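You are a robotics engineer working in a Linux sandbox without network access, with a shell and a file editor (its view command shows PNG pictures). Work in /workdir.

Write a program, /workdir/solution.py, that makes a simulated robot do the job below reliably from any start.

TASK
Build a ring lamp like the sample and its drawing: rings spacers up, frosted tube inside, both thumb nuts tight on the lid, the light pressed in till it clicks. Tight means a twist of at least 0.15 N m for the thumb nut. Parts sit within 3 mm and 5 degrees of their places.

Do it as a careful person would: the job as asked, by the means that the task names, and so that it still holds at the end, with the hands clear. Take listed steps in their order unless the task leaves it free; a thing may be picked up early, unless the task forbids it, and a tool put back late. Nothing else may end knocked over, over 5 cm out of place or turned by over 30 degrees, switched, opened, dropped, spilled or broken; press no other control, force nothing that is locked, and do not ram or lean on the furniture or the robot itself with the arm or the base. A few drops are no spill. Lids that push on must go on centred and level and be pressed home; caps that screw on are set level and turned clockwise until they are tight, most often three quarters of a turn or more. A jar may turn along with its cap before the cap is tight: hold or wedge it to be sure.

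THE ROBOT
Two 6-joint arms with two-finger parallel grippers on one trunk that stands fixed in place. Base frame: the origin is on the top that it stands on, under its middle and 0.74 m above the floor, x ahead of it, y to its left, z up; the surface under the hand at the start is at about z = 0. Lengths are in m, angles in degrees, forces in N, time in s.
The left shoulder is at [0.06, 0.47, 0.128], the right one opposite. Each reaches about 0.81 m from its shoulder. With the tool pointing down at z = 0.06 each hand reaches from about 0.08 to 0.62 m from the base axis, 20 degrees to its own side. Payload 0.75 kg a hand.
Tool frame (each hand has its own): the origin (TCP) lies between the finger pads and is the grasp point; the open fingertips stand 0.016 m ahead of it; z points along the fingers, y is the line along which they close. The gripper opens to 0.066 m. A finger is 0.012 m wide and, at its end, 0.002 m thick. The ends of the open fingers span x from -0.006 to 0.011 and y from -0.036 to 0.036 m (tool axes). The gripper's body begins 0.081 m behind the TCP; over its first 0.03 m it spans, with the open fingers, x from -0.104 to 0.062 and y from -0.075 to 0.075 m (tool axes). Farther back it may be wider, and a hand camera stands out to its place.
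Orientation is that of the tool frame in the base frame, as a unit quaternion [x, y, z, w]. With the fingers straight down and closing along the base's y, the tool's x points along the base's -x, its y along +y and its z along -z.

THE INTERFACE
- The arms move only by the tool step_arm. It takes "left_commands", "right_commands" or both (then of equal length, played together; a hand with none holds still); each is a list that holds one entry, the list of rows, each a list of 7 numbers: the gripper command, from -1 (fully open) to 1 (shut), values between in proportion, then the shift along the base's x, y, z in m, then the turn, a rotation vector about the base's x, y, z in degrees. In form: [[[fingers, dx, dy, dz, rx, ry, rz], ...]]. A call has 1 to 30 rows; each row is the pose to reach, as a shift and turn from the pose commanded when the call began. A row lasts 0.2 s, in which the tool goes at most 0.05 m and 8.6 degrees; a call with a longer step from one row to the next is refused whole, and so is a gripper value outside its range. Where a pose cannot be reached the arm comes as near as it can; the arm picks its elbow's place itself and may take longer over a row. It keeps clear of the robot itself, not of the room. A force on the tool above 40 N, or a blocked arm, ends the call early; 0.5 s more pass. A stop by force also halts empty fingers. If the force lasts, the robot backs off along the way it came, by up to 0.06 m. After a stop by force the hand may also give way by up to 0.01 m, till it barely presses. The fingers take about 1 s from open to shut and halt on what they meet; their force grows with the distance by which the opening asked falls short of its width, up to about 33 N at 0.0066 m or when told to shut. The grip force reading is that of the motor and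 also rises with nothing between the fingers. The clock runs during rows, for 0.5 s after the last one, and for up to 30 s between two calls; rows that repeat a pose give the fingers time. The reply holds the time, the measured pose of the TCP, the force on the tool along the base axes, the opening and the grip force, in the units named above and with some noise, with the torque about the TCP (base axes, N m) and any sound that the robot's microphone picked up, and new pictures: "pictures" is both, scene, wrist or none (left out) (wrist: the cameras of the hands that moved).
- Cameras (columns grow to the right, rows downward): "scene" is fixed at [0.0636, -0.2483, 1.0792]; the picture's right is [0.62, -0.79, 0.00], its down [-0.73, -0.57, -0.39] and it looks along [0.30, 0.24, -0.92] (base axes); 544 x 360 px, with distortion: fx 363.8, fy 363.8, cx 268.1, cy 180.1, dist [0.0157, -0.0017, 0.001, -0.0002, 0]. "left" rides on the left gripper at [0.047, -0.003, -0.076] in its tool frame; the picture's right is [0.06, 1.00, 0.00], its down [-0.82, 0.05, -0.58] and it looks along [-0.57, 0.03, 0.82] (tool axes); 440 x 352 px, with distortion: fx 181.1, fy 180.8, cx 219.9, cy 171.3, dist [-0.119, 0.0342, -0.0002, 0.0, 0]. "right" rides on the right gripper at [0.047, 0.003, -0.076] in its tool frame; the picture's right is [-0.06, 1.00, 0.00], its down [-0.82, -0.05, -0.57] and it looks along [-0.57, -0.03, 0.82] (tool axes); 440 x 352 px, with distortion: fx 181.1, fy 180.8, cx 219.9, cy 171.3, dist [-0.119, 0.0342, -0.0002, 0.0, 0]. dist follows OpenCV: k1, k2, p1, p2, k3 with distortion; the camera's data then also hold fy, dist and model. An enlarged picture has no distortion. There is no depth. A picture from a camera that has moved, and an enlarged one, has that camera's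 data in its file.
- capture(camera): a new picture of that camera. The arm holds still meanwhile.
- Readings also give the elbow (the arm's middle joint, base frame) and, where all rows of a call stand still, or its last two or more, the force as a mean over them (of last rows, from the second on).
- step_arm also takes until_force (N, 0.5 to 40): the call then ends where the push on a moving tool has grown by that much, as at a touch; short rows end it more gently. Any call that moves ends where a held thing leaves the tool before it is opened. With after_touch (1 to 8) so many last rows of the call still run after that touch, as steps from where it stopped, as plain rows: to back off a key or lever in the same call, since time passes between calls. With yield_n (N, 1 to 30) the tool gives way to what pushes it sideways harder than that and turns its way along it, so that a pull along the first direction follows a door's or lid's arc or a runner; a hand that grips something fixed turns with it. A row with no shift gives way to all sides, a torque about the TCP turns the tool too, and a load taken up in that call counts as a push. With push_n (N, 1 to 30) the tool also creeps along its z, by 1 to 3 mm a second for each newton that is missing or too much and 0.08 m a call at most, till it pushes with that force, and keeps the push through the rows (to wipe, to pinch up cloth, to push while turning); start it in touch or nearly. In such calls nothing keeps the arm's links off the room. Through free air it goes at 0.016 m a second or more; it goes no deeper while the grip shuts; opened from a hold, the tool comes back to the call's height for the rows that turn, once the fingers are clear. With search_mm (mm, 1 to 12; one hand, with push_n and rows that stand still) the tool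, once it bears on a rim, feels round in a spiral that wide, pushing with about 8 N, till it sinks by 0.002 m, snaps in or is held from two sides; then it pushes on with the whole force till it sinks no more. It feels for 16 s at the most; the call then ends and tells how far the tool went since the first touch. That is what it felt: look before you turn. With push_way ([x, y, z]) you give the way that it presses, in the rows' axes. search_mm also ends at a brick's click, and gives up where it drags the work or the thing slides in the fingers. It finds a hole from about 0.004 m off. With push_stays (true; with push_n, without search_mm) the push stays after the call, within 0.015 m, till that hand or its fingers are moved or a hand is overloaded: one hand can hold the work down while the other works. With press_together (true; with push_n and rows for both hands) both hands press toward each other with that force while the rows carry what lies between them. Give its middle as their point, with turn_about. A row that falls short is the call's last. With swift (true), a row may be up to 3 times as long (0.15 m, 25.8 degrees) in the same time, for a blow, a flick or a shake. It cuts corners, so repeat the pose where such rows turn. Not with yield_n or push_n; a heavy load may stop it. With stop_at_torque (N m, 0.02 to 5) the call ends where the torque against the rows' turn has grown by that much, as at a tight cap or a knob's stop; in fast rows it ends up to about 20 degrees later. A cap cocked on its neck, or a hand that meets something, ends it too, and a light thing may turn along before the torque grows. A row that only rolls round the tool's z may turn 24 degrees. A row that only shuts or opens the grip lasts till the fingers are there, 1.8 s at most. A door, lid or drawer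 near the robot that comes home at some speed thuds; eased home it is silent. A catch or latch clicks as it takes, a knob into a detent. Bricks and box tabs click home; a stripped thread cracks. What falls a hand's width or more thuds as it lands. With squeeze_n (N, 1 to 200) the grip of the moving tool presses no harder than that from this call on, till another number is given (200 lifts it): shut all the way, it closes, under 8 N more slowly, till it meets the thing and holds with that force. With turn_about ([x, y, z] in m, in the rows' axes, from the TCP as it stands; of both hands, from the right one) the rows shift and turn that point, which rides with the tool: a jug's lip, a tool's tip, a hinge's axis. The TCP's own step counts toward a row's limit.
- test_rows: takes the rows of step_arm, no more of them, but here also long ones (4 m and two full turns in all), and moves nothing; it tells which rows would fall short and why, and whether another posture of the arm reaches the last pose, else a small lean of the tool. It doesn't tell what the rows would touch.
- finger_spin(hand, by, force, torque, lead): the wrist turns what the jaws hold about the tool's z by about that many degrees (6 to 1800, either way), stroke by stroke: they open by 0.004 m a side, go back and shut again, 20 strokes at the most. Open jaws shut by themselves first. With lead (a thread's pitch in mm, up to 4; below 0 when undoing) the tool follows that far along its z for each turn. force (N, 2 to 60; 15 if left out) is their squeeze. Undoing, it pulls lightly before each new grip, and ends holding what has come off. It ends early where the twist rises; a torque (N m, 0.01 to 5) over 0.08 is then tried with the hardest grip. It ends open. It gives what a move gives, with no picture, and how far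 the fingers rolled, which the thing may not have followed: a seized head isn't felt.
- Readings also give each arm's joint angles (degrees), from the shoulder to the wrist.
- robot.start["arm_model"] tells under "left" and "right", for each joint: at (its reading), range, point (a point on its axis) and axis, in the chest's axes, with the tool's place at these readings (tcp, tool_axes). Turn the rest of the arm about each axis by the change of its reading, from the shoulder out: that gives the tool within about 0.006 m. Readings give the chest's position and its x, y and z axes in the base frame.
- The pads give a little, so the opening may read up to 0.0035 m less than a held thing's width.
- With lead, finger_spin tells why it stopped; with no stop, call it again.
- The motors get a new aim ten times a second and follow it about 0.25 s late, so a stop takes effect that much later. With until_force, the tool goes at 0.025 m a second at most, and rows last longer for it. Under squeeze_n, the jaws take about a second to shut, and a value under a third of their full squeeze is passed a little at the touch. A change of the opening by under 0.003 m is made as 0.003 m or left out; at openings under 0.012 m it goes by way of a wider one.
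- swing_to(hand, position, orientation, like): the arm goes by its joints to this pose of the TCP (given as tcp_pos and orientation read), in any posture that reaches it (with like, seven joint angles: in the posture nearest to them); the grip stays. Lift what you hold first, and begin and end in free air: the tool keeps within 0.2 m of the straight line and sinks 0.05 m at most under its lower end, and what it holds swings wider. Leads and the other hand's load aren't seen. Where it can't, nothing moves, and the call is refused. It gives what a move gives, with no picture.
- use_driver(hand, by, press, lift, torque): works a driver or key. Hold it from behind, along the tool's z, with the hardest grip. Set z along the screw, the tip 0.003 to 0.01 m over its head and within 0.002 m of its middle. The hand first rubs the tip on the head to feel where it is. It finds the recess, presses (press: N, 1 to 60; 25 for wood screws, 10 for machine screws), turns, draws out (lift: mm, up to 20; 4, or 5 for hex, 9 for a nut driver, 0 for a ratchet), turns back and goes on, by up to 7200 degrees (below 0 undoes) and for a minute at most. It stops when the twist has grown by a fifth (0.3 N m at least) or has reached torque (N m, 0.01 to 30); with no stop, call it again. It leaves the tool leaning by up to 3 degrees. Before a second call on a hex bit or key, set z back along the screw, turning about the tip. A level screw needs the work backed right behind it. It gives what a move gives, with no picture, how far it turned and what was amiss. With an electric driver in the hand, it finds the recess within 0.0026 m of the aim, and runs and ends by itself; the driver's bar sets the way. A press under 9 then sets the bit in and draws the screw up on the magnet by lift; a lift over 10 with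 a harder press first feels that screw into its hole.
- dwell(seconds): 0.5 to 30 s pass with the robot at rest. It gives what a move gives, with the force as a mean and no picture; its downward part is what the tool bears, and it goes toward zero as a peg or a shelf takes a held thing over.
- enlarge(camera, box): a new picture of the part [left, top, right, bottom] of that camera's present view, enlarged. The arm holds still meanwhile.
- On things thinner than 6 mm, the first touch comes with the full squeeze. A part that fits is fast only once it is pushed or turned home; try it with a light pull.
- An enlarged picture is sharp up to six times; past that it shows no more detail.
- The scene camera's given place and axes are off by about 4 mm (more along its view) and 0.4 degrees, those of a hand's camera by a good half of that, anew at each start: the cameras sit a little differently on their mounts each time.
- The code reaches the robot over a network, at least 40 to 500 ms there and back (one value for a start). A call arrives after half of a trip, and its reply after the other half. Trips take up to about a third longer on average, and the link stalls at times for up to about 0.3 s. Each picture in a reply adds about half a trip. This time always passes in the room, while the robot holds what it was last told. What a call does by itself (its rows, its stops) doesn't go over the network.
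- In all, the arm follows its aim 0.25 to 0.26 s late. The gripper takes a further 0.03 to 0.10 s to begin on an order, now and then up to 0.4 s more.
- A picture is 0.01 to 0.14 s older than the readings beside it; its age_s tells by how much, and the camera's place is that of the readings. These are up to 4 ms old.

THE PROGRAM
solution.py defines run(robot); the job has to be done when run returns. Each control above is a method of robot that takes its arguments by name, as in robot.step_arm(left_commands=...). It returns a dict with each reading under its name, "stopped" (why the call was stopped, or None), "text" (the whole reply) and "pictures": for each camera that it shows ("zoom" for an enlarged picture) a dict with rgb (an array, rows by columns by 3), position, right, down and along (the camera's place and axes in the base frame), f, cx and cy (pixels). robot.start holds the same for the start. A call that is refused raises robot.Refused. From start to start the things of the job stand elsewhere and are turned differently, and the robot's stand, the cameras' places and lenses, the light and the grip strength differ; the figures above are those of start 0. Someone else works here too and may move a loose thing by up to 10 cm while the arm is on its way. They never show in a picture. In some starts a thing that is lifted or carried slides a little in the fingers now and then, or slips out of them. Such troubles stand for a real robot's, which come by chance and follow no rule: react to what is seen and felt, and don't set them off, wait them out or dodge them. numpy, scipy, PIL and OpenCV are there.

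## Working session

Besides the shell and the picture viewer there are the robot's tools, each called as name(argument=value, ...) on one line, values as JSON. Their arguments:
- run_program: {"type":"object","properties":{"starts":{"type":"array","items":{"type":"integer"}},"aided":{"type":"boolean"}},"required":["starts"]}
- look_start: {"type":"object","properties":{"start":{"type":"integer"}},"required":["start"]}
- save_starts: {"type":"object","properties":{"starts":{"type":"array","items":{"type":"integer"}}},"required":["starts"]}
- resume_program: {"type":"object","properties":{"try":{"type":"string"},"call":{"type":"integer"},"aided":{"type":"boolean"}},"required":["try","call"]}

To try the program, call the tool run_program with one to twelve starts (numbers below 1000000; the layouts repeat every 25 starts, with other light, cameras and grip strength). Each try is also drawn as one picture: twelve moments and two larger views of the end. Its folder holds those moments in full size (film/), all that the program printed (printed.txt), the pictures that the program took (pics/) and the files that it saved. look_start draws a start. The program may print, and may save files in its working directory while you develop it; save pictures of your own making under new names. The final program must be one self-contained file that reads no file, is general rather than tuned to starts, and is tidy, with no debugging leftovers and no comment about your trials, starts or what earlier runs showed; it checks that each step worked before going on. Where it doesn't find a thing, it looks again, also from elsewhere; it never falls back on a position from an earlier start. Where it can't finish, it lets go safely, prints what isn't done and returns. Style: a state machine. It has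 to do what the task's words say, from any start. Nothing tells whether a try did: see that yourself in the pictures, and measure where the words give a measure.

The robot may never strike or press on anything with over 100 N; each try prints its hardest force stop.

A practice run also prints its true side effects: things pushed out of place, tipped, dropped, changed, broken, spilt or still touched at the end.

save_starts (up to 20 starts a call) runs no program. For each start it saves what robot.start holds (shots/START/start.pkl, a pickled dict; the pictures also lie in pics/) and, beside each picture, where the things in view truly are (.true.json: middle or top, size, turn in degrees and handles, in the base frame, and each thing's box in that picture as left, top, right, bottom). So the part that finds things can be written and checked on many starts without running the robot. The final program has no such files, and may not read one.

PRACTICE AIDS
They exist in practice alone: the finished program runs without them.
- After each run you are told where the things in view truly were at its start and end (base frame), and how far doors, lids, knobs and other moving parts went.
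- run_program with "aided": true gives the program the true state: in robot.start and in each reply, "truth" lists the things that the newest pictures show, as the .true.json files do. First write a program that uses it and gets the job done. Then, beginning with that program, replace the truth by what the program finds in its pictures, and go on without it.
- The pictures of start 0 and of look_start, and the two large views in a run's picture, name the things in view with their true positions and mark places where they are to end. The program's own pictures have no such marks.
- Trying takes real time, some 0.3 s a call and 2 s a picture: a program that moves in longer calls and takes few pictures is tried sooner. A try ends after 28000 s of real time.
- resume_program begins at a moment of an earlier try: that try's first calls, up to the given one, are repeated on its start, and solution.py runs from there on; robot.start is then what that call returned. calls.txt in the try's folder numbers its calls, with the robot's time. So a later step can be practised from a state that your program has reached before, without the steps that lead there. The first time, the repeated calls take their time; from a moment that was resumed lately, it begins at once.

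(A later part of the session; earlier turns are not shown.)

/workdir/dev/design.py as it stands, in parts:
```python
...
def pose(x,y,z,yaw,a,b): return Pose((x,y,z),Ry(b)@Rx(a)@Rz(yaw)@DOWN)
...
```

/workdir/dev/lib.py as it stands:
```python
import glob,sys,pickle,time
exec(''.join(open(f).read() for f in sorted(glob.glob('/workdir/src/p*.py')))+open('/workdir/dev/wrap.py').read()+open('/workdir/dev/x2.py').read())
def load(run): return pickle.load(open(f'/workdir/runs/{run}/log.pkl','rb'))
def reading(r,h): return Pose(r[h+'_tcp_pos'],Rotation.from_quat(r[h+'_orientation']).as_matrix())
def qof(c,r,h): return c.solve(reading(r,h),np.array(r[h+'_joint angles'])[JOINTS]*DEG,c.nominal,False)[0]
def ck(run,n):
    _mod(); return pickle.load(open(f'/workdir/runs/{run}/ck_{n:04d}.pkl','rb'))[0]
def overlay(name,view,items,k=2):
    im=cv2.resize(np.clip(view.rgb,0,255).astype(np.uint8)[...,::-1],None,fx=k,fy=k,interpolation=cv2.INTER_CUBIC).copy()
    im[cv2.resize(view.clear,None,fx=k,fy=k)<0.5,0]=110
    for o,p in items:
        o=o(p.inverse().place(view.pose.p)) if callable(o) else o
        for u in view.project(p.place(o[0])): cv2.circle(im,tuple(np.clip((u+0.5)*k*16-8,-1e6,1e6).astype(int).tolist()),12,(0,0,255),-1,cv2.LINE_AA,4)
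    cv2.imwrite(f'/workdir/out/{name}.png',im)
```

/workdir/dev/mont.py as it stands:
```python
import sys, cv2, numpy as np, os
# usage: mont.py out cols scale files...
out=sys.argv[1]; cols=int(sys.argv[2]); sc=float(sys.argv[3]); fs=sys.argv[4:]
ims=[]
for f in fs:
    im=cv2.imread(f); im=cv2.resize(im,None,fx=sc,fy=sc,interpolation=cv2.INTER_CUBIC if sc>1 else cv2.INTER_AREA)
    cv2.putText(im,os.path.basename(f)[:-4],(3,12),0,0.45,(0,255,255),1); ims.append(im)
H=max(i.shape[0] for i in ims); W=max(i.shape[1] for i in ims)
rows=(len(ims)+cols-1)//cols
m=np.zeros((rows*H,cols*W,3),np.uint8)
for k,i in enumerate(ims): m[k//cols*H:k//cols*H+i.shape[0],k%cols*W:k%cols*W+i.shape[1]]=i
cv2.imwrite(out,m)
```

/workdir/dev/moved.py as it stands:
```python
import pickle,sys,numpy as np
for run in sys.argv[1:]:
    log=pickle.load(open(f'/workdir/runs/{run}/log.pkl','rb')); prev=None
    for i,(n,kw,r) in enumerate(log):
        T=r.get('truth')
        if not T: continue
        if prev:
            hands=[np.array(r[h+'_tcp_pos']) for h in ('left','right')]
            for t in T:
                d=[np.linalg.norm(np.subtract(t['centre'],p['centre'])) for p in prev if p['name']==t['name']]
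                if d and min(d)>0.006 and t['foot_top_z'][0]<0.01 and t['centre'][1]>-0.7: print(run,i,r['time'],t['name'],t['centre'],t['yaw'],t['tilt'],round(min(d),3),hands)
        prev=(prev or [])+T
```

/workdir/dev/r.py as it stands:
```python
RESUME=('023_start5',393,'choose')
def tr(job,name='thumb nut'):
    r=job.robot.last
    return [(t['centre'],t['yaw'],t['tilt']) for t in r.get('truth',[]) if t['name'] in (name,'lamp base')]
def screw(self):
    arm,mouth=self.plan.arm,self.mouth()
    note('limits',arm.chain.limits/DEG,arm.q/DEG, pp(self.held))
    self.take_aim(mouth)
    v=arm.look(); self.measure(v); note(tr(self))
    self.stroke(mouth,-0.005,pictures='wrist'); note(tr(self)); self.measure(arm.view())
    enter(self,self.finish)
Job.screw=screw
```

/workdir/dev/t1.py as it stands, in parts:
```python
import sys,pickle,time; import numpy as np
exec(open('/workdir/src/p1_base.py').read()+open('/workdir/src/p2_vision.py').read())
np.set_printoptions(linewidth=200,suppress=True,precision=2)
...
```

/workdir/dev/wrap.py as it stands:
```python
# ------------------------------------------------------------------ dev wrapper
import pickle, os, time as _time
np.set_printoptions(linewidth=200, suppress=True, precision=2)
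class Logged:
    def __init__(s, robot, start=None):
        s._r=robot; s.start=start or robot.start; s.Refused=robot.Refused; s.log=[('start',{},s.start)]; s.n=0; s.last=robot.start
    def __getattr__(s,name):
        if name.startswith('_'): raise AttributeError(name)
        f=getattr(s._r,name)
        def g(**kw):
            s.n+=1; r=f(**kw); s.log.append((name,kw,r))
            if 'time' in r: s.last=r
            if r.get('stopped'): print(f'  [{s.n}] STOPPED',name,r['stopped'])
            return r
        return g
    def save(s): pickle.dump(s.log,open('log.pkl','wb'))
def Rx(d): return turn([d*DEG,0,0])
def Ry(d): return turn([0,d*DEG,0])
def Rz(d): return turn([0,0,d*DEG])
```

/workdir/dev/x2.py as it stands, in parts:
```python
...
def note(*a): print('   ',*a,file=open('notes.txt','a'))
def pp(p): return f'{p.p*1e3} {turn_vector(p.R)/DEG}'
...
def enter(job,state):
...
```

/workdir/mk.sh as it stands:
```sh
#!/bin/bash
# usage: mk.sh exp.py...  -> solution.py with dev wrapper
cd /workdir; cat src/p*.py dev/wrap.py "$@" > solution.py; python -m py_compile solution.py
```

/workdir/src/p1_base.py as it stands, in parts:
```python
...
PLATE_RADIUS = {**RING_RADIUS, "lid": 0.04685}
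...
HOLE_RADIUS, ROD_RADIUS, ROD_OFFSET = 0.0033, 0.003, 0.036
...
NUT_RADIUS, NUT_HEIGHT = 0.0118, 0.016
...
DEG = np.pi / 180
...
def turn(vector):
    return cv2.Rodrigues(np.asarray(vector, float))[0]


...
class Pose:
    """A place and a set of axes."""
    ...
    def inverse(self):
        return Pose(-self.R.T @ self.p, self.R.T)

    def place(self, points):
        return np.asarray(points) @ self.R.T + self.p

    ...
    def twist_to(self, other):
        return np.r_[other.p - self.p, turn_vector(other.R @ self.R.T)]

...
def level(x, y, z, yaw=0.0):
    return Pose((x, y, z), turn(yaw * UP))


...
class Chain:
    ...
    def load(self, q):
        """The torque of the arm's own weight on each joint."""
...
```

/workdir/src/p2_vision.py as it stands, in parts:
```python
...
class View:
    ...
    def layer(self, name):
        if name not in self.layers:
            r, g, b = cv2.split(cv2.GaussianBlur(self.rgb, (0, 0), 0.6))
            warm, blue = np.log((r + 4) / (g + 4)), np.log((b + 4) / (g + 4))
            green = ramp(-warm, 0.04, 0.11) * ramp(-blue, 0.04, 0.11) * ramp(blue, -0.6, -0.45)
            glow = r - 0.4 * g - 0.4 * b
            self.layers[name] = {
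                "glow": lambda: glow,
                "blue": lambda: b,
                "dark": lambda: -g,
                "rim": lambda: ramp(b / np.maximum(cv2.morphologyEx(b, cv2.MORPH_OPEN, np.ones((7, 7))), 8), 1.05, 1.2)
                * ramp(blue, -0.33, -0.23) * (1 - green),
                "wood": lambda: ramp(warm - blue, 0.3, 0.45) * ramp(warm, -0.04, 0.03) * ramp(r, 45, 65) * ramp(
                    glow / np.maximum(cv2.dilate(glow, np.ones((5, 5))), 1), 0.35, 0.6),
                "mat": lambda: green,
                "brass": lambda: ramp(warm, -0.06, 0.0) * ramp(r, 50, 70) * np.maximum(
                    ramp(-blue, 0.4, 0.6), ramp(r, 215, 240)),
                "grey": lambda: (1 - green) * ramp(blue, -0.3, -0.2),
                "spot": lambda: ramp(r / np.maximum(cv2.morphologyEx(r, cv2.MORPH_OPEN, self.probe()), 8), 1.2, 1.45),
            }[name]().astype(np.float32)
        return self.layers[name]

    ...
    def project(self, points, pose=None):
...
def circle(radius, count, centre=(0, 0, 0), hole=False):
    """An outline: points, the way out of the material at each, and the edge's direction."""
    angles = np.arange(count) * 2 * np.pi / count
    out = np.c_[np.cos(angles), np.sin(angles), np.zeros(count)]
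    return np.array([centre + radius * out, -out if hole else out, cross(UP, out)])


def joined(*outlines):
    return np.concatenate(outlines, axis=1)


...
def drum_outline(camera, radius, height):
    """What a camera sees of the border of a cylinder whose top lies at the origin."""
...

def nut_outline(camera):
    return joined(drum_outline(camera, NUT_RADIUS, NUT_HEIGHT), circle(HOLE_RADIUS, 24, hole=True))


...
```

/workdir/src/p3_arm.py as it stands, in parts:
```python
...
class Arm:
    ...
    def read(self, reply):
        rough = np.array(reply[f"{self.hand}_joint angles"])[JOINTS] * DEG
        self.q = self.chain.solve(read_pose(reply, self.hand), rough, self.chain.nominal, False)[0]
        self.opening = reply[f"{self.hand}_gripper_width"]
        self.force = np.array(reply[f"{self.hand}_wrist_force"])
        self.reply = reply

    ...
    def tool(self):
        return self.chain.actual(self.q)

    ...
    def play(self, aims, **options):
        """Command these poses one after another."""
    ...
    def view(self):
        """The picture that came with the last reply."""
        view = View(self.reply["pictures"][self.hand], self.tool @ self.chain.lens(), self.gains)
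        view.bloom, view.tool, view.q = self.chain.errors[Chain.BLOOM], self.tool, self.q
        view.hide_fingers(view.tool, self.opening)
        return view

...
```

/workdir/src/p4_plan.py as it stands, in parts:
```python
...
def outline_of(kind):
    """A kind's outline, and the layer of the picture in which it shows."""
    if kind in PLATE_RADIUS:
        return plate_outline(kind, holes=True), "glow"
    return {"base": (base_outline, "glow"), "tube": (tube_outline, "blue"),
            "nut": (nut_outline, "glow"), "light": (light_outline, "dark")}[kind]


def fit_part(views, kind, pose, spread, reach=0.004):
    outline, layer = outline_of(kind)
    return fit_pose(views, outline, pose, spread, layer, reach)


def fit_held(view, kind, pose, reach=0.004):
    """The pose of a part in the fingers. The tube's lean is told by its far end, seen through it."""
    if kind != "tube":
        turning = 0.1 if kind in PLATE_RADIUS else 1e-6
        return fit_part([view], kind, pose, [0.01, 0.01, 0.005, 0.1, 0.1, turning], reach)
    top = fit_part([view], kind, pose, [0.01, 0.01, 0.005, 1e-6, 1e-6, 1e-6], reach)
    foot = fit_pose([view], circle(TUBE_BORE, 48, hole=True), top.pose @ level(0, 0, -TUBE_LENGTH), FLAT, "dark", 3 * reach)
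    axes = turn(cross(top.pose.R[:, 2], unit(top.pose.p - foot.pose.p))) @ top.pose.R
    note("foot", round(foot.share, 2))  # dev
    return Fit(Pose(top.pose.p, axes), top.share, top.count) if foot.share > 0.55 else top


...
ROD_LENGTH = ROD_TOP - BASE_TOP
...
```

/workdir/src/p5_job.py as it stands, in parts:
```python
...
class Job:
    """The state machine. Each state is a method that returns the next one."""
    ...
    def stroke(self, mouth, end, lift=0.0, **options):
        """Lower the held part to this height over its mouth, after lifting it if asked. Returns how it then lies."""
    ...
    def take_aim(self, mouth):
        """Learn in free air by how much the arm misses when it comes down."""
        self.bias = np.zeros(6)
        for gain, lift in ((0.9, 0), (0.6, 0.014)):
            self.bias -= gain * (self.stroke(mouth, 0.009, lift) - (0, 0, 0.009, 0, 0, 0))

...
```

View /workdir/runs/024_start5/film.png

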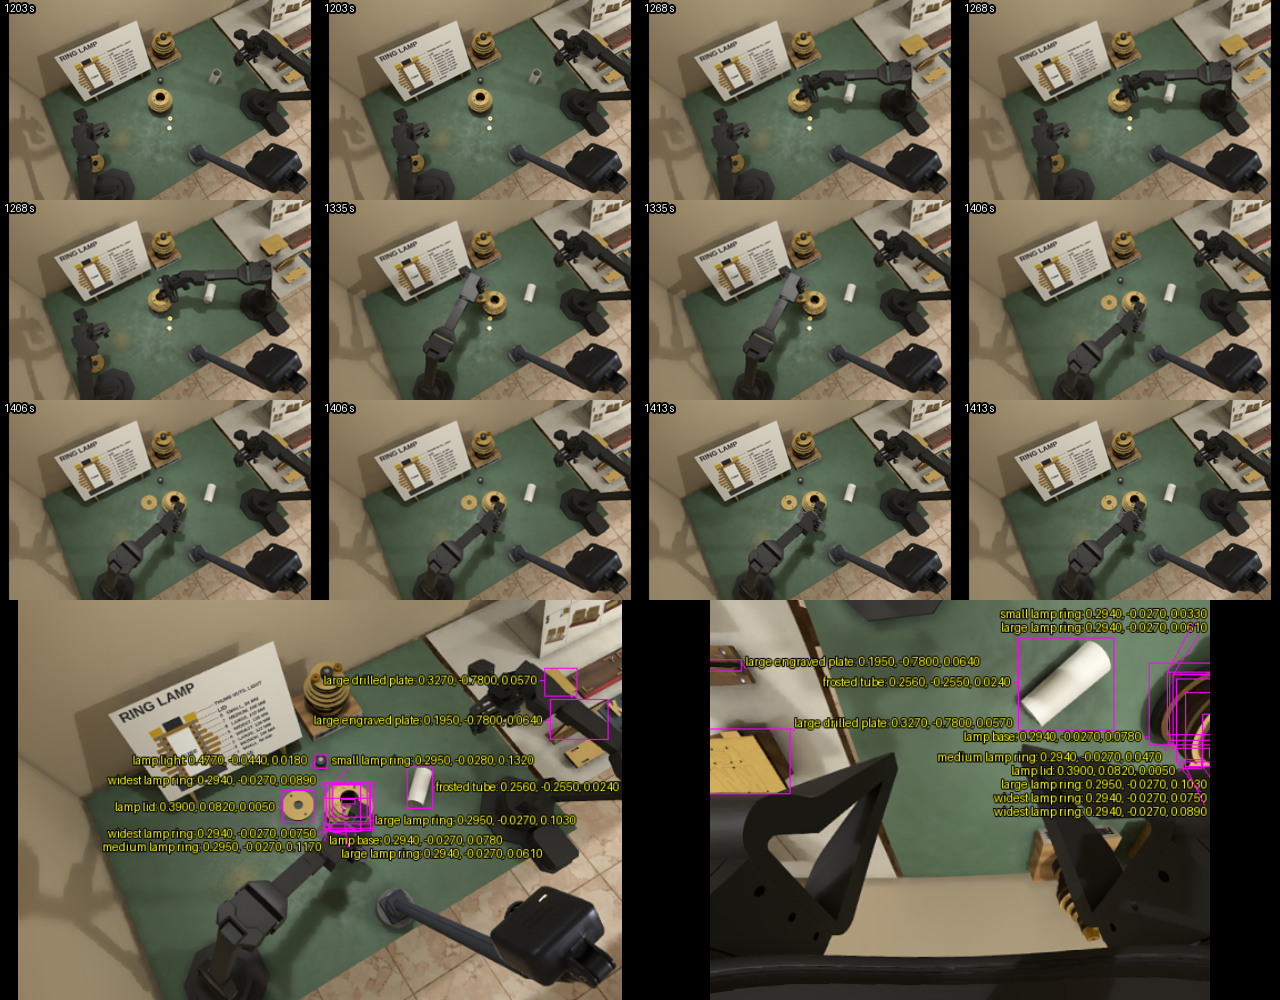

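```bash
cd /workdir && ls -la runs/024_start5/film runs/024_start5/pics | head -50; diff <(cut -d' ' -f1,2,4 runs/023_start5/calls.txt) <(cut -d' ' -f1,2,4 runs/024_start5/calls.txt) | head -8; paste <(sed -n '336,393p' runs/023_start5/calls.txt | cut -d' ' -f1,2) <(sed -n '336,393p' runs/024_start5/calls.txt | cut -d' ' -f2-) | awk '{printf "%s:%s/%.1f ", $1,$2,$3-$2}'
```

```text
runs/024_start5/film:
total 3028
drwxr-xr-x 2 agent agent   4096 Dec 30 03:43 .
drwxr-xr-x 4 agent agent   4096 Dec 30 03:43 ..
-rw-r--r-- 1 agent agent 269654 Jan  1  1970 00_1203s.png
-rw-r--r-- 1 agent agent 269654 Jan  1  1970 01_1203s.png
-rw-r--r-- 1 agent agent 251642 Jan  1  1970 02_1268s.png
-rw-r--r-- 1 agent agent 251642 Jan  1  1970 03_1268s.png
-rw-r--r-- 1 agent agent 251642 Jan  1  1970 04_1268s.png
-rw-r--r-- 1 agent agent 247494 Jan  1  1970 05_1335s.png
-rw-r--r-- 1 agent agent 247494 Jan  1  1970 06_1335s.png
-rw-r--r-- 1 agent agent 247606 Jan  1  1970 07_1406s.png
-rw-r--r-- 1 agent agent 247606 Jan  1  1970 08_1406s.png
-rw-r--r-- 1 agent agent 247606 Jan  1  1970 09_1406s.png
-rw-r--r-- 1 agent agent 267137 Jan  1  1970 10_1413s.png
-rw-r--r-- 1 agent agent 267137 Jan  1  1970 11_1413s.png

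runs/024_start5/pics:
total 736
drwxr-xr-x 2 agent agent   4096 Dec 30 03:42 .
drwxr-xr-x 4 agent agent   4096 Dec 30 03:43 ..
-rw-r--r-- 1 agent agent    276 Jan  1  1970 451_left.json
-rw-r--r-- 1 agent agent 249497 Jan  1  1970 451_left.png
-rw-r--r-- 1 agent agent    270 Jan  1  1970 452_left.json
-rw-r--r-- 1 agent agent 247684 Jan  1  1970 452_left.png
-rw-r--r-- 1 agent agent    273 Jan  1  1970 453_left.json
-rw-r--r-- 1 agent agent 229532 Jan  1  1970 453_left.png
345,395c345,403
< 345 1238.6 step_arm
< 346 1244.5 step_arm
< 347 1247.8 step_arm
< 348 1250.1 step_arm
< 349 1252.9 step_arm
< 350 1255.2 step_arm
< 351 1257.3 step_arm
336:1212.4/0.0 337:1218.2/0.0 338:1224.0/0.0 339:1225.8/0.0 340:1227.1/0.0 341:1229.3/0.0 342:1230.6/0.0 343:1233.5/0.0 344:1235.8/0.0 345:1238.6/0.5 346:1244.5/0.6 347:1247.8/0.5 348:1250.1/0.5 349:1252.9/0.5 350:1255.2/0.5 351:1257.3/0.5 352:1259.4/0.5 353:1261.5/0.6 354:1263.5/0.5 355:1265.4/0.5 356:1267.3/0.5 357:1269.3/0.5 358:1271.0/0.5 359:1273.3/5.1 360:1275.1/5.1 361:1282.0/5.1 362:1283.1/5.3 363:1288.6/5.3 364:1294.2/5.3 365:1301.6/5.2 366:1304.3/5.2 367:1306.2/5.3 368:1307.6/5.2 369:1309.7/5.2 370:1311.0/5.2 371:1313.5/5.3 372:1315.9/5.2 373:1319.0/5.2 374:1326.0/5.2 375:1327.5/5.2 376:1330.1/5.2 377:1332.8/5.2 378:1335.2/5.2 379:1338.3/5.2 380:1340.8/5.2 381:1343.6/5.2 382:1346.7/5.3 383:1349.9/5.2 384:1352.4/5.2 385:1355.2/5.2 386:1358.3/5.2 387:1361.4/5.3 388:1364.0/5.2 389:1366.7/5.3 390:1369.9/5.2 391:1371.6/5.2 392:1374.6/4.8 393:1376.3/4.8 
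```

```bash
cd /workdir && cat > dev/slips.py <<'E'
import pickle,sys,glob,numpy as np,re,os
for run in sys.argv[1:]:
    try: L=pickle.load(open(f'runs/{run}/log.pkl','rb'))
    except Exception: continue
    lifts=0; prev=None; out=[]
    for n,(name,kw,r) in enumerate(L):
        if 'time' not in r: continue
        if name=='step_arm' and 'squeeze_n' in kw: lifts+=1; t0=r['time']
        if r.get('stopped'):
            h='left' if 'left_commands' in kw else 'right'
            rows=kw.get(h+'_commands',[[]])[0]
            print(run,n,'lift',lifts,'t',r['time'],'since',round(r['time']-t0,1) if lifts else None,'rows',len(rows),prev[h+'_tcp_pos'],r[h+'_tcp_pos'],r['stopped'][:130])
        prev=r
    print(run,'lifts',lifts)
E
python dev/slips.py $(ls runs | sed -n '8,100p')
```

```text
Traceback (most recent call last):
  File "/workdir/dev/slips.py", line 6, in <module>
    for n,(name,kw,r) in enumerate(L):
          ^^^^^^^^^^^
ValueError: too many values to unpack (expected 3)
```

```bash
cd /workdir && python dev/slips.py $(ls runs | grep -E '^01[1-9]|^02'); python dev/moved.py 021_start2 021_start5 021_start8 022_start2 022_start5 022_start8 2>&1 | tail -30
```

```text
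011_start16 lifts 0
011_start2 lifts 0
011_start8 lifts 0
012_start2 lifts 0
012_start8 lifts 0
013_start8 lifts 0
014_start8 lifts 0
015_start8 lifts 0
016_start1 lifts 8
016_start16 lifts 8
016_start2 lifts 4
016_start8 lifts 8
017_start8 lifts 1
018_start8 43 lift 2 t 730.4 since 21.1 rows 10 [0.372, 0.0643, 0.1895] [0.3784, 0.0795, 0.1679] stopped in row 9 (left hand): the held thing left the tool; the commanded pose is now the measured one
018_start8 lifts 2
019_start8 lifts 1
020_start8 lifts 1
021_start2 lifts 2
021_start5 40 lift 1 t 183.8 since 5.3 rows 10 [0.238, 0.1919, 0.0289] [0.2419, 0.1878, 0.1673] stopped in row 8 (left hand): the held thing left the tool; the commanded pose is now the measured one
021_start5 lifts 1
021_start8 lifts 2
022_start2 lifts 8
022_start5 157 lift 5 t 595.9 since 5.4 rows 10 [0.1861, -0.2603, 0.0313] [0.1908, -0.2566, 0.1891] stopped in row 9 (right hand): the held thing left the tool; the commanded pose is now the measured one
022_start5 lifts 11
022_start8 lifts 2
023_start5 lifts 2
024_start5 10 lift 0 t 1412.6 since None rows 2 [0.2058, 0.045, 0.0343] [0.2064, 0.0441, 0.0343] stopped in row 2 (left hand): the force on the tool passed its limit at 40 N (the readings are from after the stop); the commanded
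024_start5 lifts 0
021_start2 33 162.9 small lamp ring [0.177, 0.215, 0.007] -165.0 0 0.082 [array([0.2891, 0.215 , 0.0671]), array([ 0.2707, -0.4   ,  0.251 ])]
021_start8 39 162.7 small lamp ring [0.217, 0.181, 0.018] -161.0 1 0.012 [array([0.25  , 0.1919, 0.028 ]), array([ 0.2701, -0.4003,  0.25  ])]
022_start2 81 302.3 large lamp ring [0.422, -0.155, 0.011] -76.0 1 0.008 [array([0.2663, 0.3854, 0.2539]), array([ 0.432 , -0.2005,  0.0215])]
022_start2 88 319.0 large lamp ring [0.429, -0.151, 0.018] -76.0 2 0.011 [array([0.2667, 0.3851, 0.2644]), array([ 0.438 , -0.1962,  0.0334])]
022_start2 133 492.2 large lamp ring [0.445, 0.379, 0.014] -51.0 2 0.009 [array([0.4614, 0.3383, 0.0265]), array([ 0.2672, -0.4051,  0.2498])]
022_start2 179 625.7 widest lamp ring [0.421, 0.2, 0.014] -13.0 2 0.009 [array([0.3736, 0.2105, 0.0298]), array([ 0.2668, -0.4051,  0.2501])]
022_start5 39 180.3 small lamp ring [0.273, 0.194, 0.017] -173.0 2 0.011 [array([0.3104, 0.2011, 0.0265]), array([ 0.2706, -0.4002,  0.2506])]
022_start5 52 230.6 medium lamp ring [0.215, 0.266, 0.007] -127.0 0 0.073 [array([0.277 , 0.3609, 0.0606]), array([ 0.2705, -0.4001,  0.2507])]
022_start5 114 460.7 large lamp ring [0.45, 0.371, 0.015] -43.0 1 0.011 [array([0.4185, 0.4005, 0.0265]), array([ 0.2642, -0.4064,  0.251 ])]
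022_start5 135 526.6 widest lamp ring [0.426, 0.203, 0.015] -20.0 2 0.009 [array([0.384 , 0.2205, 0.0258]), array([ 0.2642, -0.4064,  0.2511])]
022_start5 157 595.9 widest lamp ring [0.187, -0.286, 0.007] -84.0 0 0.008 [array([0.2699, 0.401 , 0.2493]), array([ 0.1908, -0.2566,  0.1891])]
022_start5 219 825.6 large lamp ring [0.418, -0.163, 0.012] -79.0 1 0.009 [array([0.2695, 0.4015, 0.2501]), array([ 0.427 , -0.211 ,  0.0215])]
022_start5 239 886.1 medium lamp ring [0.526, -0.334, 0.013] -116.0 1 0.01 [array([0.2695, 0.4015, 0.2502]), array([ 0.508 , -0.3714,  0.023 ])]
022_start8 33 152.1 small lamp ring [0.27, 0.138, 0.007] -160.0 0 0.062 [array([0.2549, 0.1834, 0.0625]), array([ 0.2703, -0.4   ,  0.2499])]
022_start8 77 302.4 small lamp ring [0.268, 0.145, 0.016] -160.0 1 0.011 [array([0.233 , 0.1318, 0.0257]), array([ 0.2706, -0.402 ,  0.2519])]
```

```bash
cd /workdir && sed -i "s/RESUME=.*/RESUME=('022_start5',335,'choose')/" dev/r.py && ./mk.sh dev/x2.py dev/r.py
```

```text
(no output)
```

resume_program(try="022_start5", call=335, aided=true)

```text
start 5: the program ran to its end; ended at 1391 s after 63 calls; force stops 0; side effects: rl nut0 is still touched; picture: runs/025_start5/film.png
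truly, at the start (base frame, m): lamp base middle [0.345, 0.033, 0.078], turned -87.0 degrees; frosted tube middle [0.323, -0.328, 0.055], turned -110.0 degrees; lamp lid middle [0.229, 0.497, 0.005], turned 14.0 degrees; small lamp ring middle [0.179, -0.105, 0.007], turned -37.0 degrees; medium lamp ring middle [0.25, 0.33, 0.007], turned -127.0 degrees; large lamp ring middle [0.424, -0.157, 0.007], turned -79.0 degrees; widest lamp ring middle [0.43, 0.2, 0.007], turned -20.0 degrees; widest lamp ring middle [0.188, -0.295, 0.007], turned -84.0 degrees; large lamp ring middle [0.458, 0.369, 0.007], turned -43.0 degrees; medium lamp ring middle [0.533, -0.331, 0.007], turned -116.0 degrees; small lamp ring middle [0.276, 0.19, 0.007], turned -173.0 degrees; thumb nut middle [0.197, 0.057, 0.008], turned -117.0 degrees; thumb nut middle [0.242, 0.025, 0.008], turned -87.0 degrees; lamp light middle [0.477, -0.044, 0.018], turned -89.0 degrees
truly, at the end (base frame, m): lamp base middle [0.345, 0.033, 0.078], turned -87.0 degrees; frosted tube middle [0.344, 0.033, 0.081], turned -176.0 degrees; lamp lid middle [0.345, 0.032, 0.142], turned 92.0 degrees; small lamp ring middle [0.345, 0.032, 0.131], turned -88.0 degrees; medium lamp ring middle [0.345, 0.033, 0.047], turned -87.0 degrees; large lamp ring middle [0.345, 0.032, 0.103], turned -87.0 degrees; widest lamp ring middle [0.345, 0.033, 0.075], turned -88.0 degrees; widest lamp ring middle [0.345, 0.033, 0.089], turned 93.0 degrees; large lamp ring middle [0.345, 0.033, 0.061], turned -87.0 degrees; medium lamp ring middle [0.345, 0.032, 0.117], turned -87.0 degrees; small lamp ring middle [0.345, 0.032, 0.033], turned -87.0 degrees; thumb nut middle [0.346, 0.072, 0.164], turned -124.0 degrees; thumb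 nut middle [0.242, 0.025, 0.008], turned -87.0 degrees; lamp light middle [0.477, -0.044, 0.018], turned -89.0 degrees; large engraved plate middle [0.195, -0.78, 0.064], turned -90.0 degrees; large drilled plate middle [0.327, -0.78, 0.057], turned -90.0 degrees
cpu 9
```

```bash
cd /workdir && sed -n '/step 9 inspect/,$p' runs/025_start5/notes.txt; R=runs/025_start5; python dev/mont.py out/m.png 3 0.6 $(ls $R/o*10*.jpg)
```

```text
[362] t=1283 step 9 inspect
    lamp [ 0.01  0.51  0.   -0.   -0.   -1.12] 0.66 199
    top tube [-1.08  1.13  0.91 -0.08  0.05  0.  ] 0.96 92
[364] t=1294 step 9 pick
    before [-0.24  0.17  0.05 -0.29  0.11  0.16] 0.87 115
    at grasp [ 0.01 -0.19  0.24  0.06 -0.08 -0.04]
    opening 0.0322 0.033100000000000004 [-0.86 -0.39 -0.35 -0.22  0.12  0.29]
[373] t=1319 step 9 bring
    in hand [-3.17  0.05  0.18 -1.4   1.68 -0.36] 0.74 75
[375] t=1327 step 9 thread
    stroke 9.0 0 [ 2.46  1.16 15.51 -0.72 -0.22  0.19] [0. 0. 0. 0. 0. 0.] [ 2.5 -2.7  2.3]
    stroke 9.0 14 [-0.29 -0.17  8.2  -0.02 -0.16 -0.11] [-2.21 -1.04 -5.86  0.65  0.19 -0.17] [ 2.8 -3.   1.7]
    stroke -7.0 0 [-0.15 -0.5  -5.65  0.09 -0.15 -0.16] [-2.04 -0.94 -5.38  0.67  0.29 -0.1 ] [ 2.1 -1.8  0.6]
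    stroke -15.0 0 [  0.02  -0.43 -13.95   0.09  -0.15  -0.12] [-2.04 -0.94 -5.38  0.67  0.29 -0.1 ] [ 2.8 -2.1  2.8]
    in hand [-0.06  0.13  0.09 -0.09  0.17 -0.7 ] 0.69 70
[381] t=1341 step 10 choose
    plan left nut [ 0.  -0.   2.5] [ 127.28 -127.28   -0.  ] [0.35 0.07 0.17] [0.   0.05 0.18]
[381] t=1341 step 10 inspect
    lamp [-0.12 -0.12  0.   -0.   -0.   -0.03] 0.82 218
    top lid [ 0.   -0.01  0.32 -0.03 -0.07  0.  ] 0.83 194
[383] t=1356 step 10 pick
    before [ 0.5  -0.03 -1.83 -0.03  0.03  0.  ] 0.62 51
    at grasp [-0.23 -0.03  0.62  0.13  0.03 -0.13]
    opening 0.0224 0.0236 [-0.43  0.27  0.22  0.13  0.03 -0.13]
[392] t=1377 step 10 bring
    in hand [ 2.69 -3.75 -2.79 -1.24 -2.89 -0.02] 0.67 33
    lamp [ 0.17 -0.18 -0.   -0.   -0.   -0.  ] 0.77 51
[394] t=1382 step 10 screw
    limits [[-175.  175.]
 [-104.   70.]
 [   2.  178.]
 [-175.  175.]
 [-105.  126.]
 [-175.  175.]] [55.47 29.11 54.56 -1.59 97.08  0.05] [-5.03  0.19  5.56] [-126.61  126.81   -4.93]
    stroke 9.0 0 [-0.83 -1.17 16.5  -0.55 -0.56 -0.02] [0. 0. 0. 0. 0. 0.] [ 0.5 -1.6  2.5]
    stroke 9.0 14 [-0.96 -0.24  7.52  0.11  0.   -0.11] [ 0.75  1.05 -6.75  0.5   0.5   0.02] [ 0.5 -2.9  1.5]
    in hand [-0.57  0.87  1.78 -1.36  2.96  0.01] 0.53 26
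    [([0.345, 0.033, 0.078], -87.0, 0), ([0.34, 0.071, 0.176], -124.0, 3), ([0.242, 0.025, 0.008], -87.0, 0)]
    stroke -5.0 0 [ 4.01  2.12 -2.96 -0.28  0.04  0.18] [ 1.32  1.2  -5.86  0.43  0.5   0.09] [ 4.1 -4.5  8.3]
    [([0.345, 0.033, 0.078], -87.0, 0), ([0.346, 0.072, 0.164], -124.0, 2), ([0.242, 0.025, 0.008], -87.0, 0)]
    in hand [-0.65  0.94  1.88 -0.69 -1.83  0.  ] 0.53 25
[398] t=1391 step 10 finish
```

View /workdir/out/m.png

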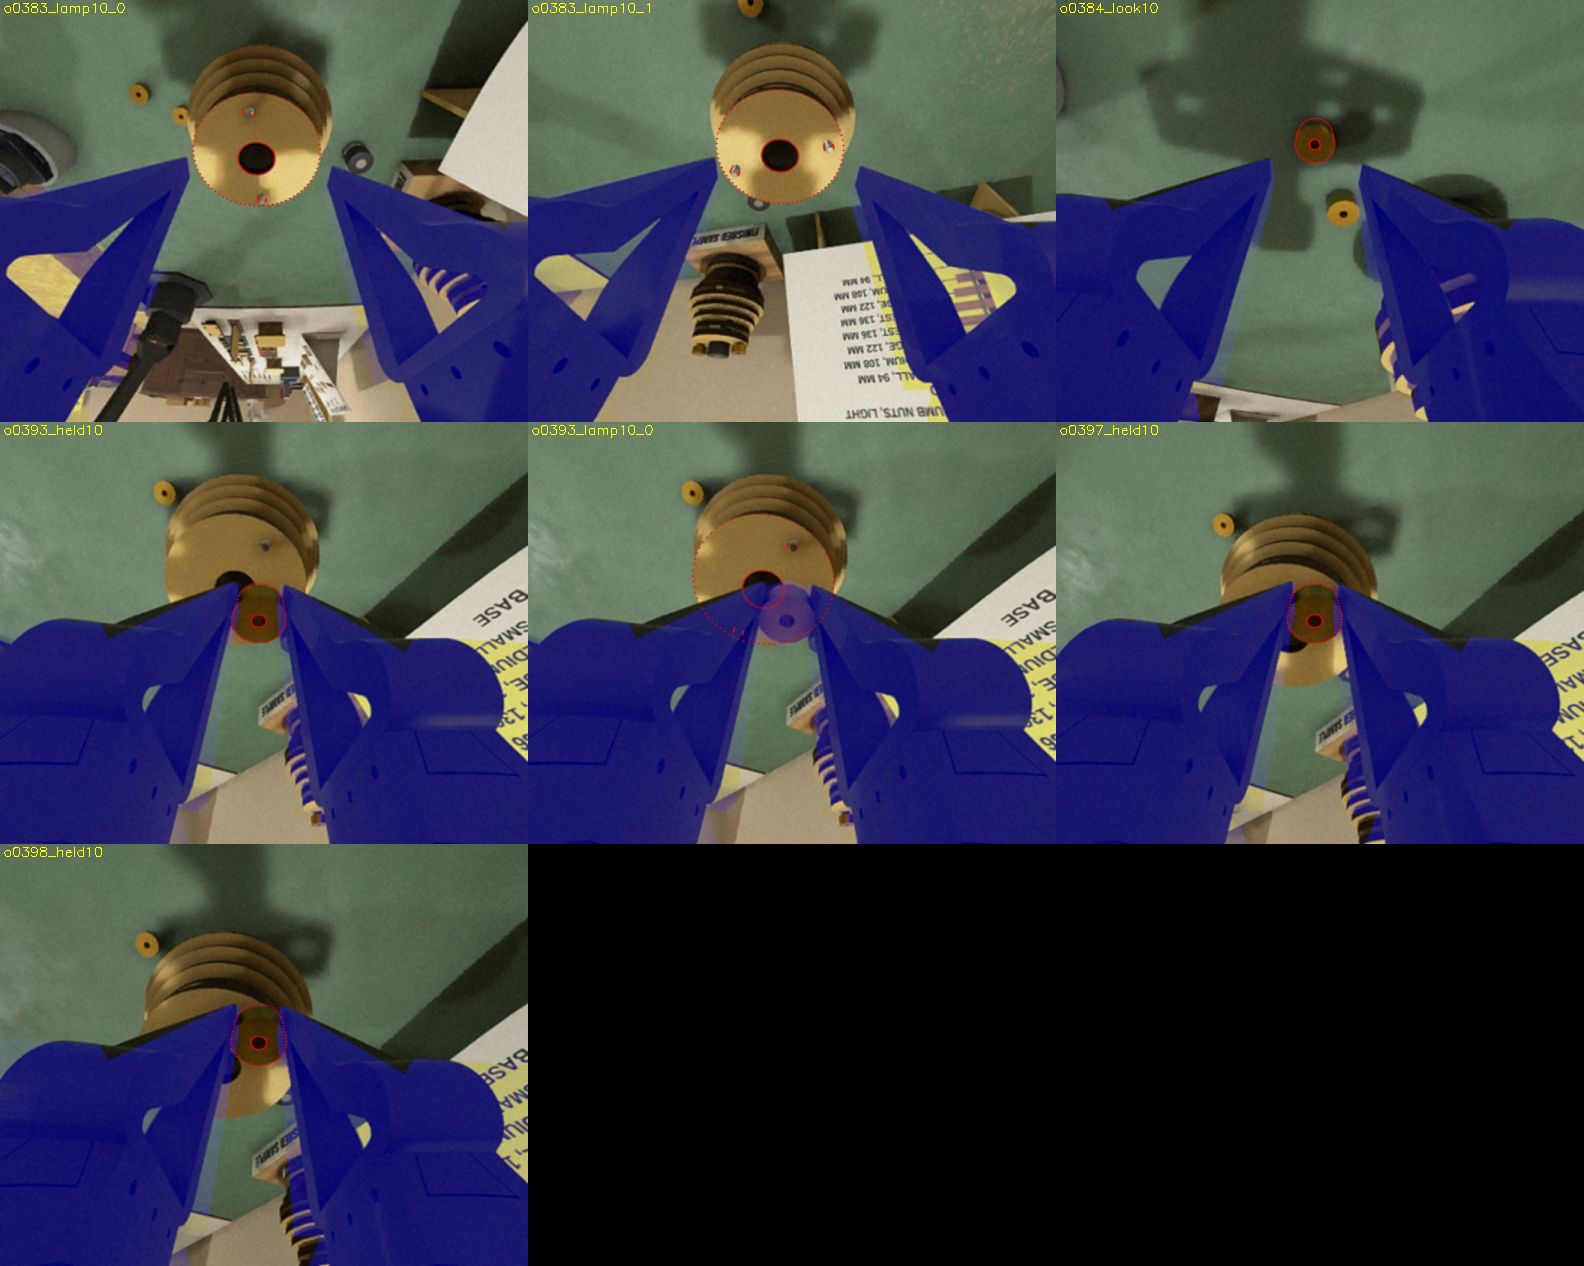

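```bash
cd /workdir && cat > dev/v3.py <<'E'
__name__='x'; exec(open('/workdir/dev/lib.py').read())
L=load('025_start5'); j=ck('025_start5',392); a=j.arms[0]
ims=[]
for n,p in ((384,j.plan.part.pose),(393,None),(398,None)):
    a.read(L[n-335][2]); v=a.view(); p=p or v.tool@j.held
    c=v.project(p.place([0,0,-0.006])).astype(int); k=6
    crop=lambda im: cv2.resize(im[c[1]-40:c[1]+40,c[0]-40:c[0]+40],None,fx=k,fy=k,interpolation=cv2.INTER_CUBIC)
    im=crop(np.clip(255*(v.rgb/160)**0.7,0,255).astype(np.uint8)[...,::-1]).copy(); g=crop(cv2.cvtColor(np.clip(v.layer('glow')*4,0,255).astype(np.uint8),cv2.COLOR_GRAY2BGR)).copy()
    o=nut_outline(p.inverse().place(v.pose.p))
    for u in v.project(p.place(o[0])): cv2.circle(g,tuple((((u-c+(40,40))+0.5)*k).astype(int).tolist()),1,(0,0,255),-1)
    ims.append(np.vstack([im,g]))
cv2.imwrite('out/m.png',np.hstack(ims))
E
python dev/v3.py; rm -f notes.txt
```

```text
(no output)
```

View /workdir/out/m.png

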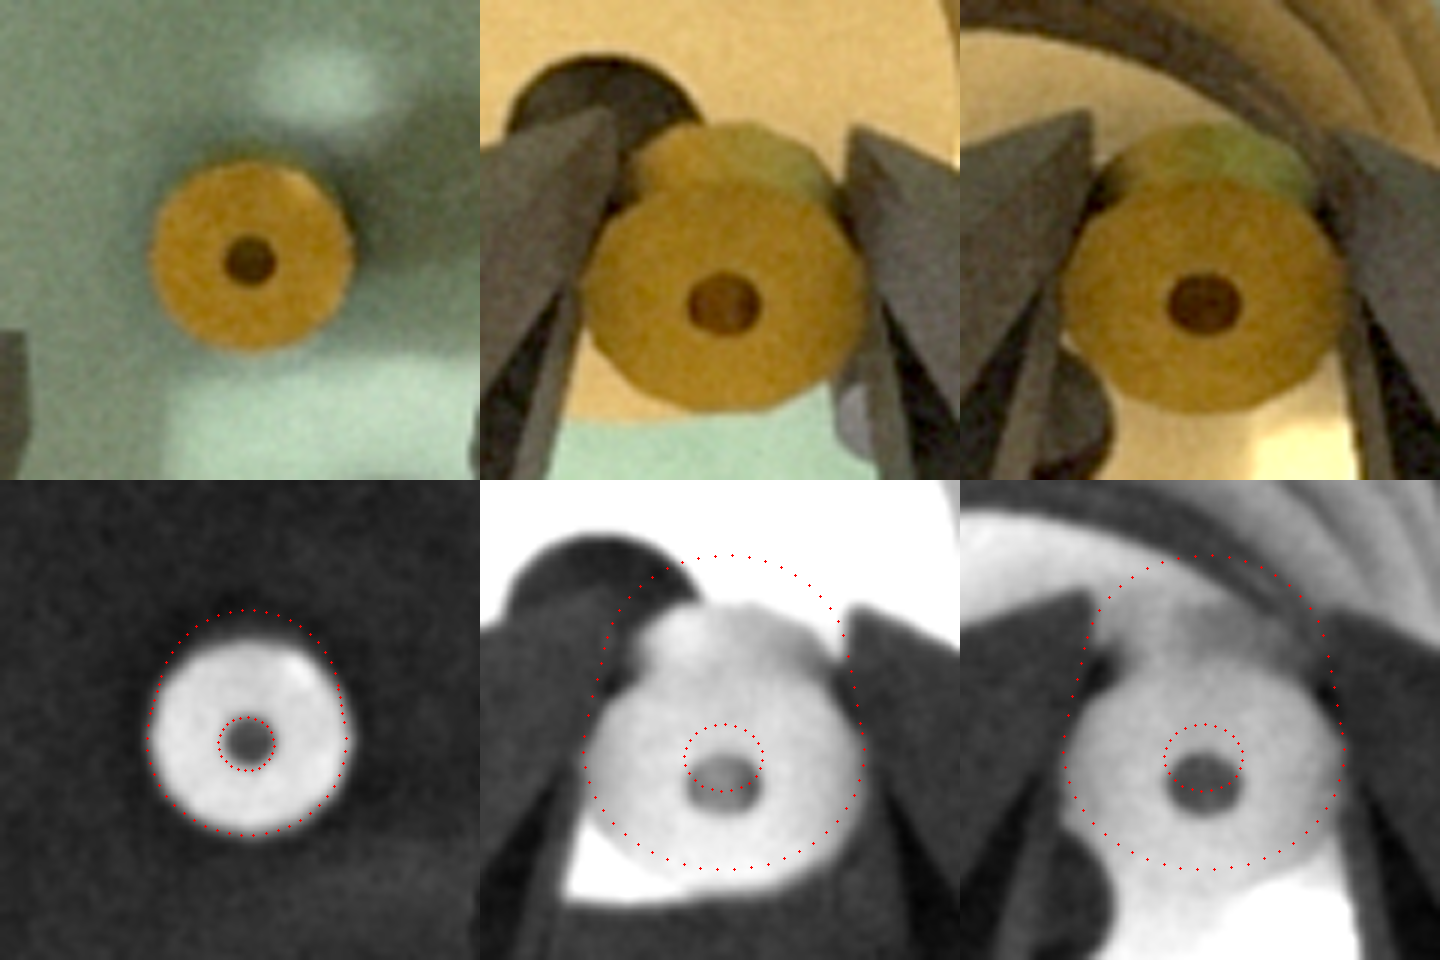

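```bash
cd /workdir && python - <<'E'
s=open('/workdir/src/p2_vision.py').read()
s=s.replace('''                "blue": lambda: b,
''','''                "amber": lambda: r - 2 * b,
                "blue": lambda: b,
''')
s=s.replace('''def nut_outline(camera):
    return joined(drum_outline(camera, NUT_RADIUS, NUT_HEIGHT), circle(HOLE_RADIUS, 24, hole=True))
''','''def nut_outline(camera):
    return joined(circle(NUT_RADIUS, 48), circle(ROD_RADIUS, 24, hole=True))
''')
open('/workdir/src/p2_vision.py','w').write(s)
s=open('/workdir/src/p4_plan.py').read()
s=s.replace('"nut": (nut_outline, "glow")','"nut": (nut_outline, "amber")')
open('/workdir/src/p4_plan.py','w').write(s)
E
cat > dev/v3.py <<'E'
__name__='x'; exec(open('/workdir/dev/lib.py').read())
L=load('025_start5'); j=ck('025_start5',392); a=j.arms[0]
ims=[]
for n,p in ((384,j.plan.part.pose),(393,None),(397,None),(398,None)):
    a.read(L[n-335][2]); v=a.view(); p=p or v.tool@j.held
    for sz in (0.005,0.001):
        f=fit_part([v],'nut',p,[0.01,0.01,sz,1e-6,1e-6,1e-6]); print(n,sz,p.twist_to(f.pose)*U,(v.tool.inverse()@f.pose).p*1e3,f.share,f.count)
    print(pp(j.held))
    p=f.pose
    c=v.project(p.place([0,0,-0.006])).astype(int); k=4
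    crop=lambda im: cv2.resize(im[c[1]-40:c[1]+40,c[0]-40:c[0]+40],None,fx=k,fy=k,interpolation=cv2.INTER_CUBIC)
    g=crop(cv2.cvtColor(np.clip(v.layer('amber')*2+100,0,255).astype(np.uint8),cv2.COLOR_GRAY2BGR)).copy()
    o=nut_outline(p.inverse().place(v.pose.p))
    for u in v.project(p.place(o[0])): cv2.circle(g,tuple((((u-c+(40,40))+0.5)*k).astype(int).tolist()),1,(0,0,255),-1)
    ims.append(g)
a.read(L[393-335][2]); v=a.view(); ims2=[]
c=v.project(j.lamp.place([ROD_OFFSET,0,0.125])).astype(int); k=8
crop=lambda im: cv2.resize(im[c[1]-20:c[1]+20,c[0]-20:c[0]+20],None,fx=k,fy=k,interpolation=cv2.INTER_CUBIC)
ims2.append(crop(np.clip(v.rgb,0,255).astype(np.uint8)[...,::-1]))
for lay in ('glow','amber','blue'):
    g=crop(cv2.cvtColor(np.clip(v.layer(lay)*2+(100 if lay=='amber' else 0),0,255).astype(np.uint8),cv2.COLOR_GRAY2BGR)).copy()
    p=j.lamp@level(ROD_OFFSET,0,ROD_LENGTH); o=drum_outline(p.inverse().place(v.pose.p),ROD_RADIUS,0.009)
    for u in v.project(p.place(o[0])): cv2.circle(g,tuple((((u-c+(20,20))+0.5)*k).astype(int).tolist()),1,(0,0,255),-1)
    ims2.append(g)
cv2.imwrite('out/m.png',np.vstack([np.hstack(ims),np.hstack(ims2)]))
E
python dev/v3.py; rm -f notes.txt
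```

```text
384 0.005 [ 0.33  0.35 -0.84 -0.   -0.   -0.  ] [ 4.16 -0.91 51.02] 0.7638888888888888 55
384 0.001 [ 0.21  0.58 -0.25 -0.   -0.   -0.  ] [ 4.41 -0.9  50.42] 0.7222222222222222 52
[-0.45  0.    2.72] [-127.06  127.34   -0.1 ]
393 0.005 [ 0.92 -1.22  1.87  0.    0.   -0.  ] [-2.    0.12  0.86] 0.6086956521739131 28
393 0.001 [ 1.57 -1.9   0.51 -0.    0.   -0.  ] [-2.9   0.28  2.23] 0.6521739130434783 30
[-0.45  0.    2.72] [-127.06  127.34   -0.1 ]
397 0.005 [ 0.76 -1.04  2.13  0.    0.    0.  ] [-1.63  0.01  0.53] 0.782608695652174 36
397 0.001 [ 1.16 -1.5   1.1  -0.   -0.    0.  ] [-2.29  0.12  1.53] 0.723404255319149 34
[-0.45  0.    2.72] [-127.06  127.34   -0.1 ]
398 0.005 [ 0.83 -1.22  1.88  0.   -0.   -0.  ] [-1.85  0.06  0.79] 0.6 27
398 0.001 [ 1.23 -1.62  1.02 -0.   -0.   -0.  ] [-2.44  0.15  1.63] 0.6595744680851063 31
[-0.45  0.    2.72] [-127.06  127.34   -0.1 ]
```

View /workdir/out/m.png

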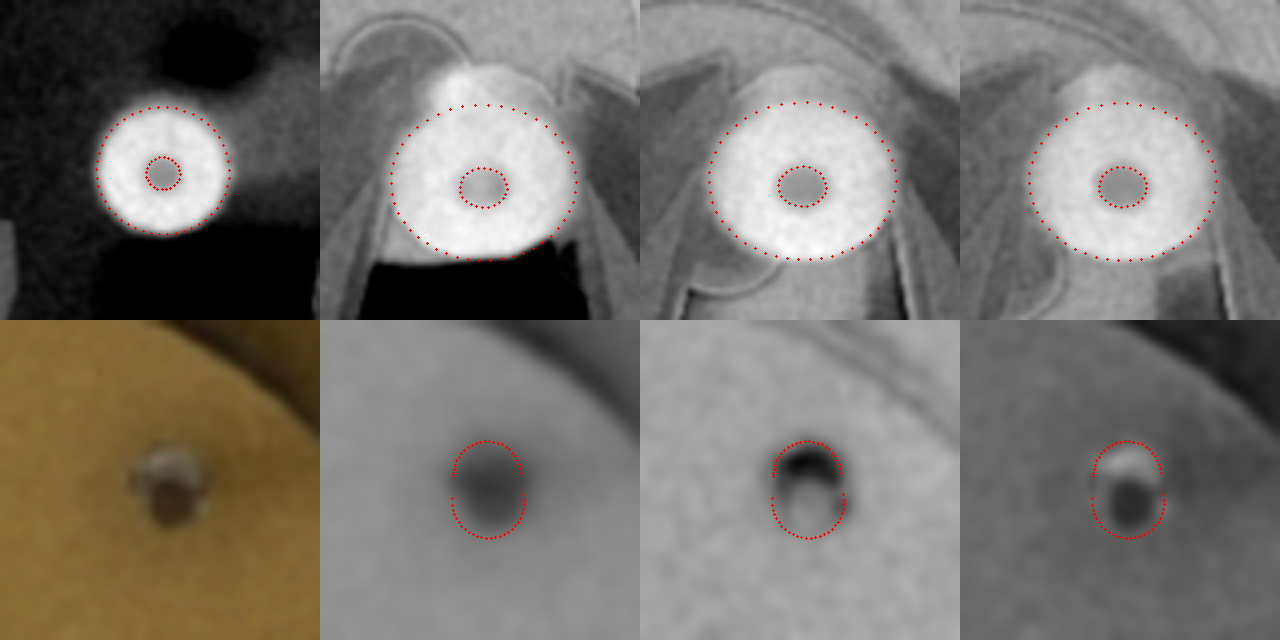

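```bash
cd /workdir && python - <<'E'
s=open('/workdir/src/p4_plan.py').read()
s=s.replace('''    if kind != "tube":
        turning = 0.1 if kind in PLATE_RADIUS else 1e-6
        return fit_part([view], kind, pose, [0.01, 0.01, 0.005, 0.1, 0.1, turning], reach)
    top = fit_part([view], kind, pose, [0.01, 0.01, 0.005, 1e-6, 1e-6, 1e-6], reach)
''','''    turning = 0.1 if kind in PLATE_RADIUS else 1e-6
    top = fit_part([view], kind, pose, [0.01, 0.01, 0.005, turning, turning, turning], reach)
    if kind != "tube":
        return top
''')
open('/workdir/src/p4_plan.py','w').write(s)
E
cat > dev/r.py <<'E'
RESUME=('025_start5',392,'bring')
def tr(job,name='thumb nut'):
    r=job.robot.last
    return [(t['centre'],t['yaw'],t['tilt']) for t in r.get('truth',[]) if t['name'] in (name,'lamp base') and t['centre'][2]>0.05], r.get('sounds') or r.get('sound')
def screw(self):
    arm,mouth=self.plan.arm,self.mouth()
    self.take_aim(mouth)
    for k in range(3):
        miss=self.stroke(mouth,-0.005,0.018*(k>0),pictures='wrist'); note(tr(self))
        if miss[2]<-0.002 or np.hypot(*miss[:2])<0.001: break
        self.bias -= 0.6 * miss * (1, 1, 0, 1, 1, 1)
    enter(self,self.finish)
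    def roll(d):
        z=arm.aim.R[:,2]; a0=arm.aim
        arm.play([Pose(a0.p,turn(z*x*DEG)@a0.R) for x in np.linspace(0,d,int(abs(d)/8)+2)[1:]]+[Pose(a0.p,turn(z*d*DEG)@a0.R)],pictures='wrist')
        note('roll',d,mouth.twist_to(arm.tool@self.held)[:3]*1e3,arm.q/DEG,arm.force,arm.reply['left_moment'],tr(self))
    roll(-140); roll(140); roll(140)
    print(arm.reply['text'][:900])
    enter(self,self.finish)
    arm.read(self.robot.finger_spin(hand=arm.hand,by=720,lead=1.0,force=15)); print(arm.reply['text'][:1200])
    arm.read(self.robot.capture(camera='left')|{k:v for k,v in arm.reply.items() if k.startswith('left_')})
    note(mouth.twist_to(arm.tool@self.held)[:3]*1e3,arm.q/DEG,arm.reply.get('truth'))
Job.screw=screw
E
./mk.sh dev/x2.py dev/r.py
```

```text
(no output)
```

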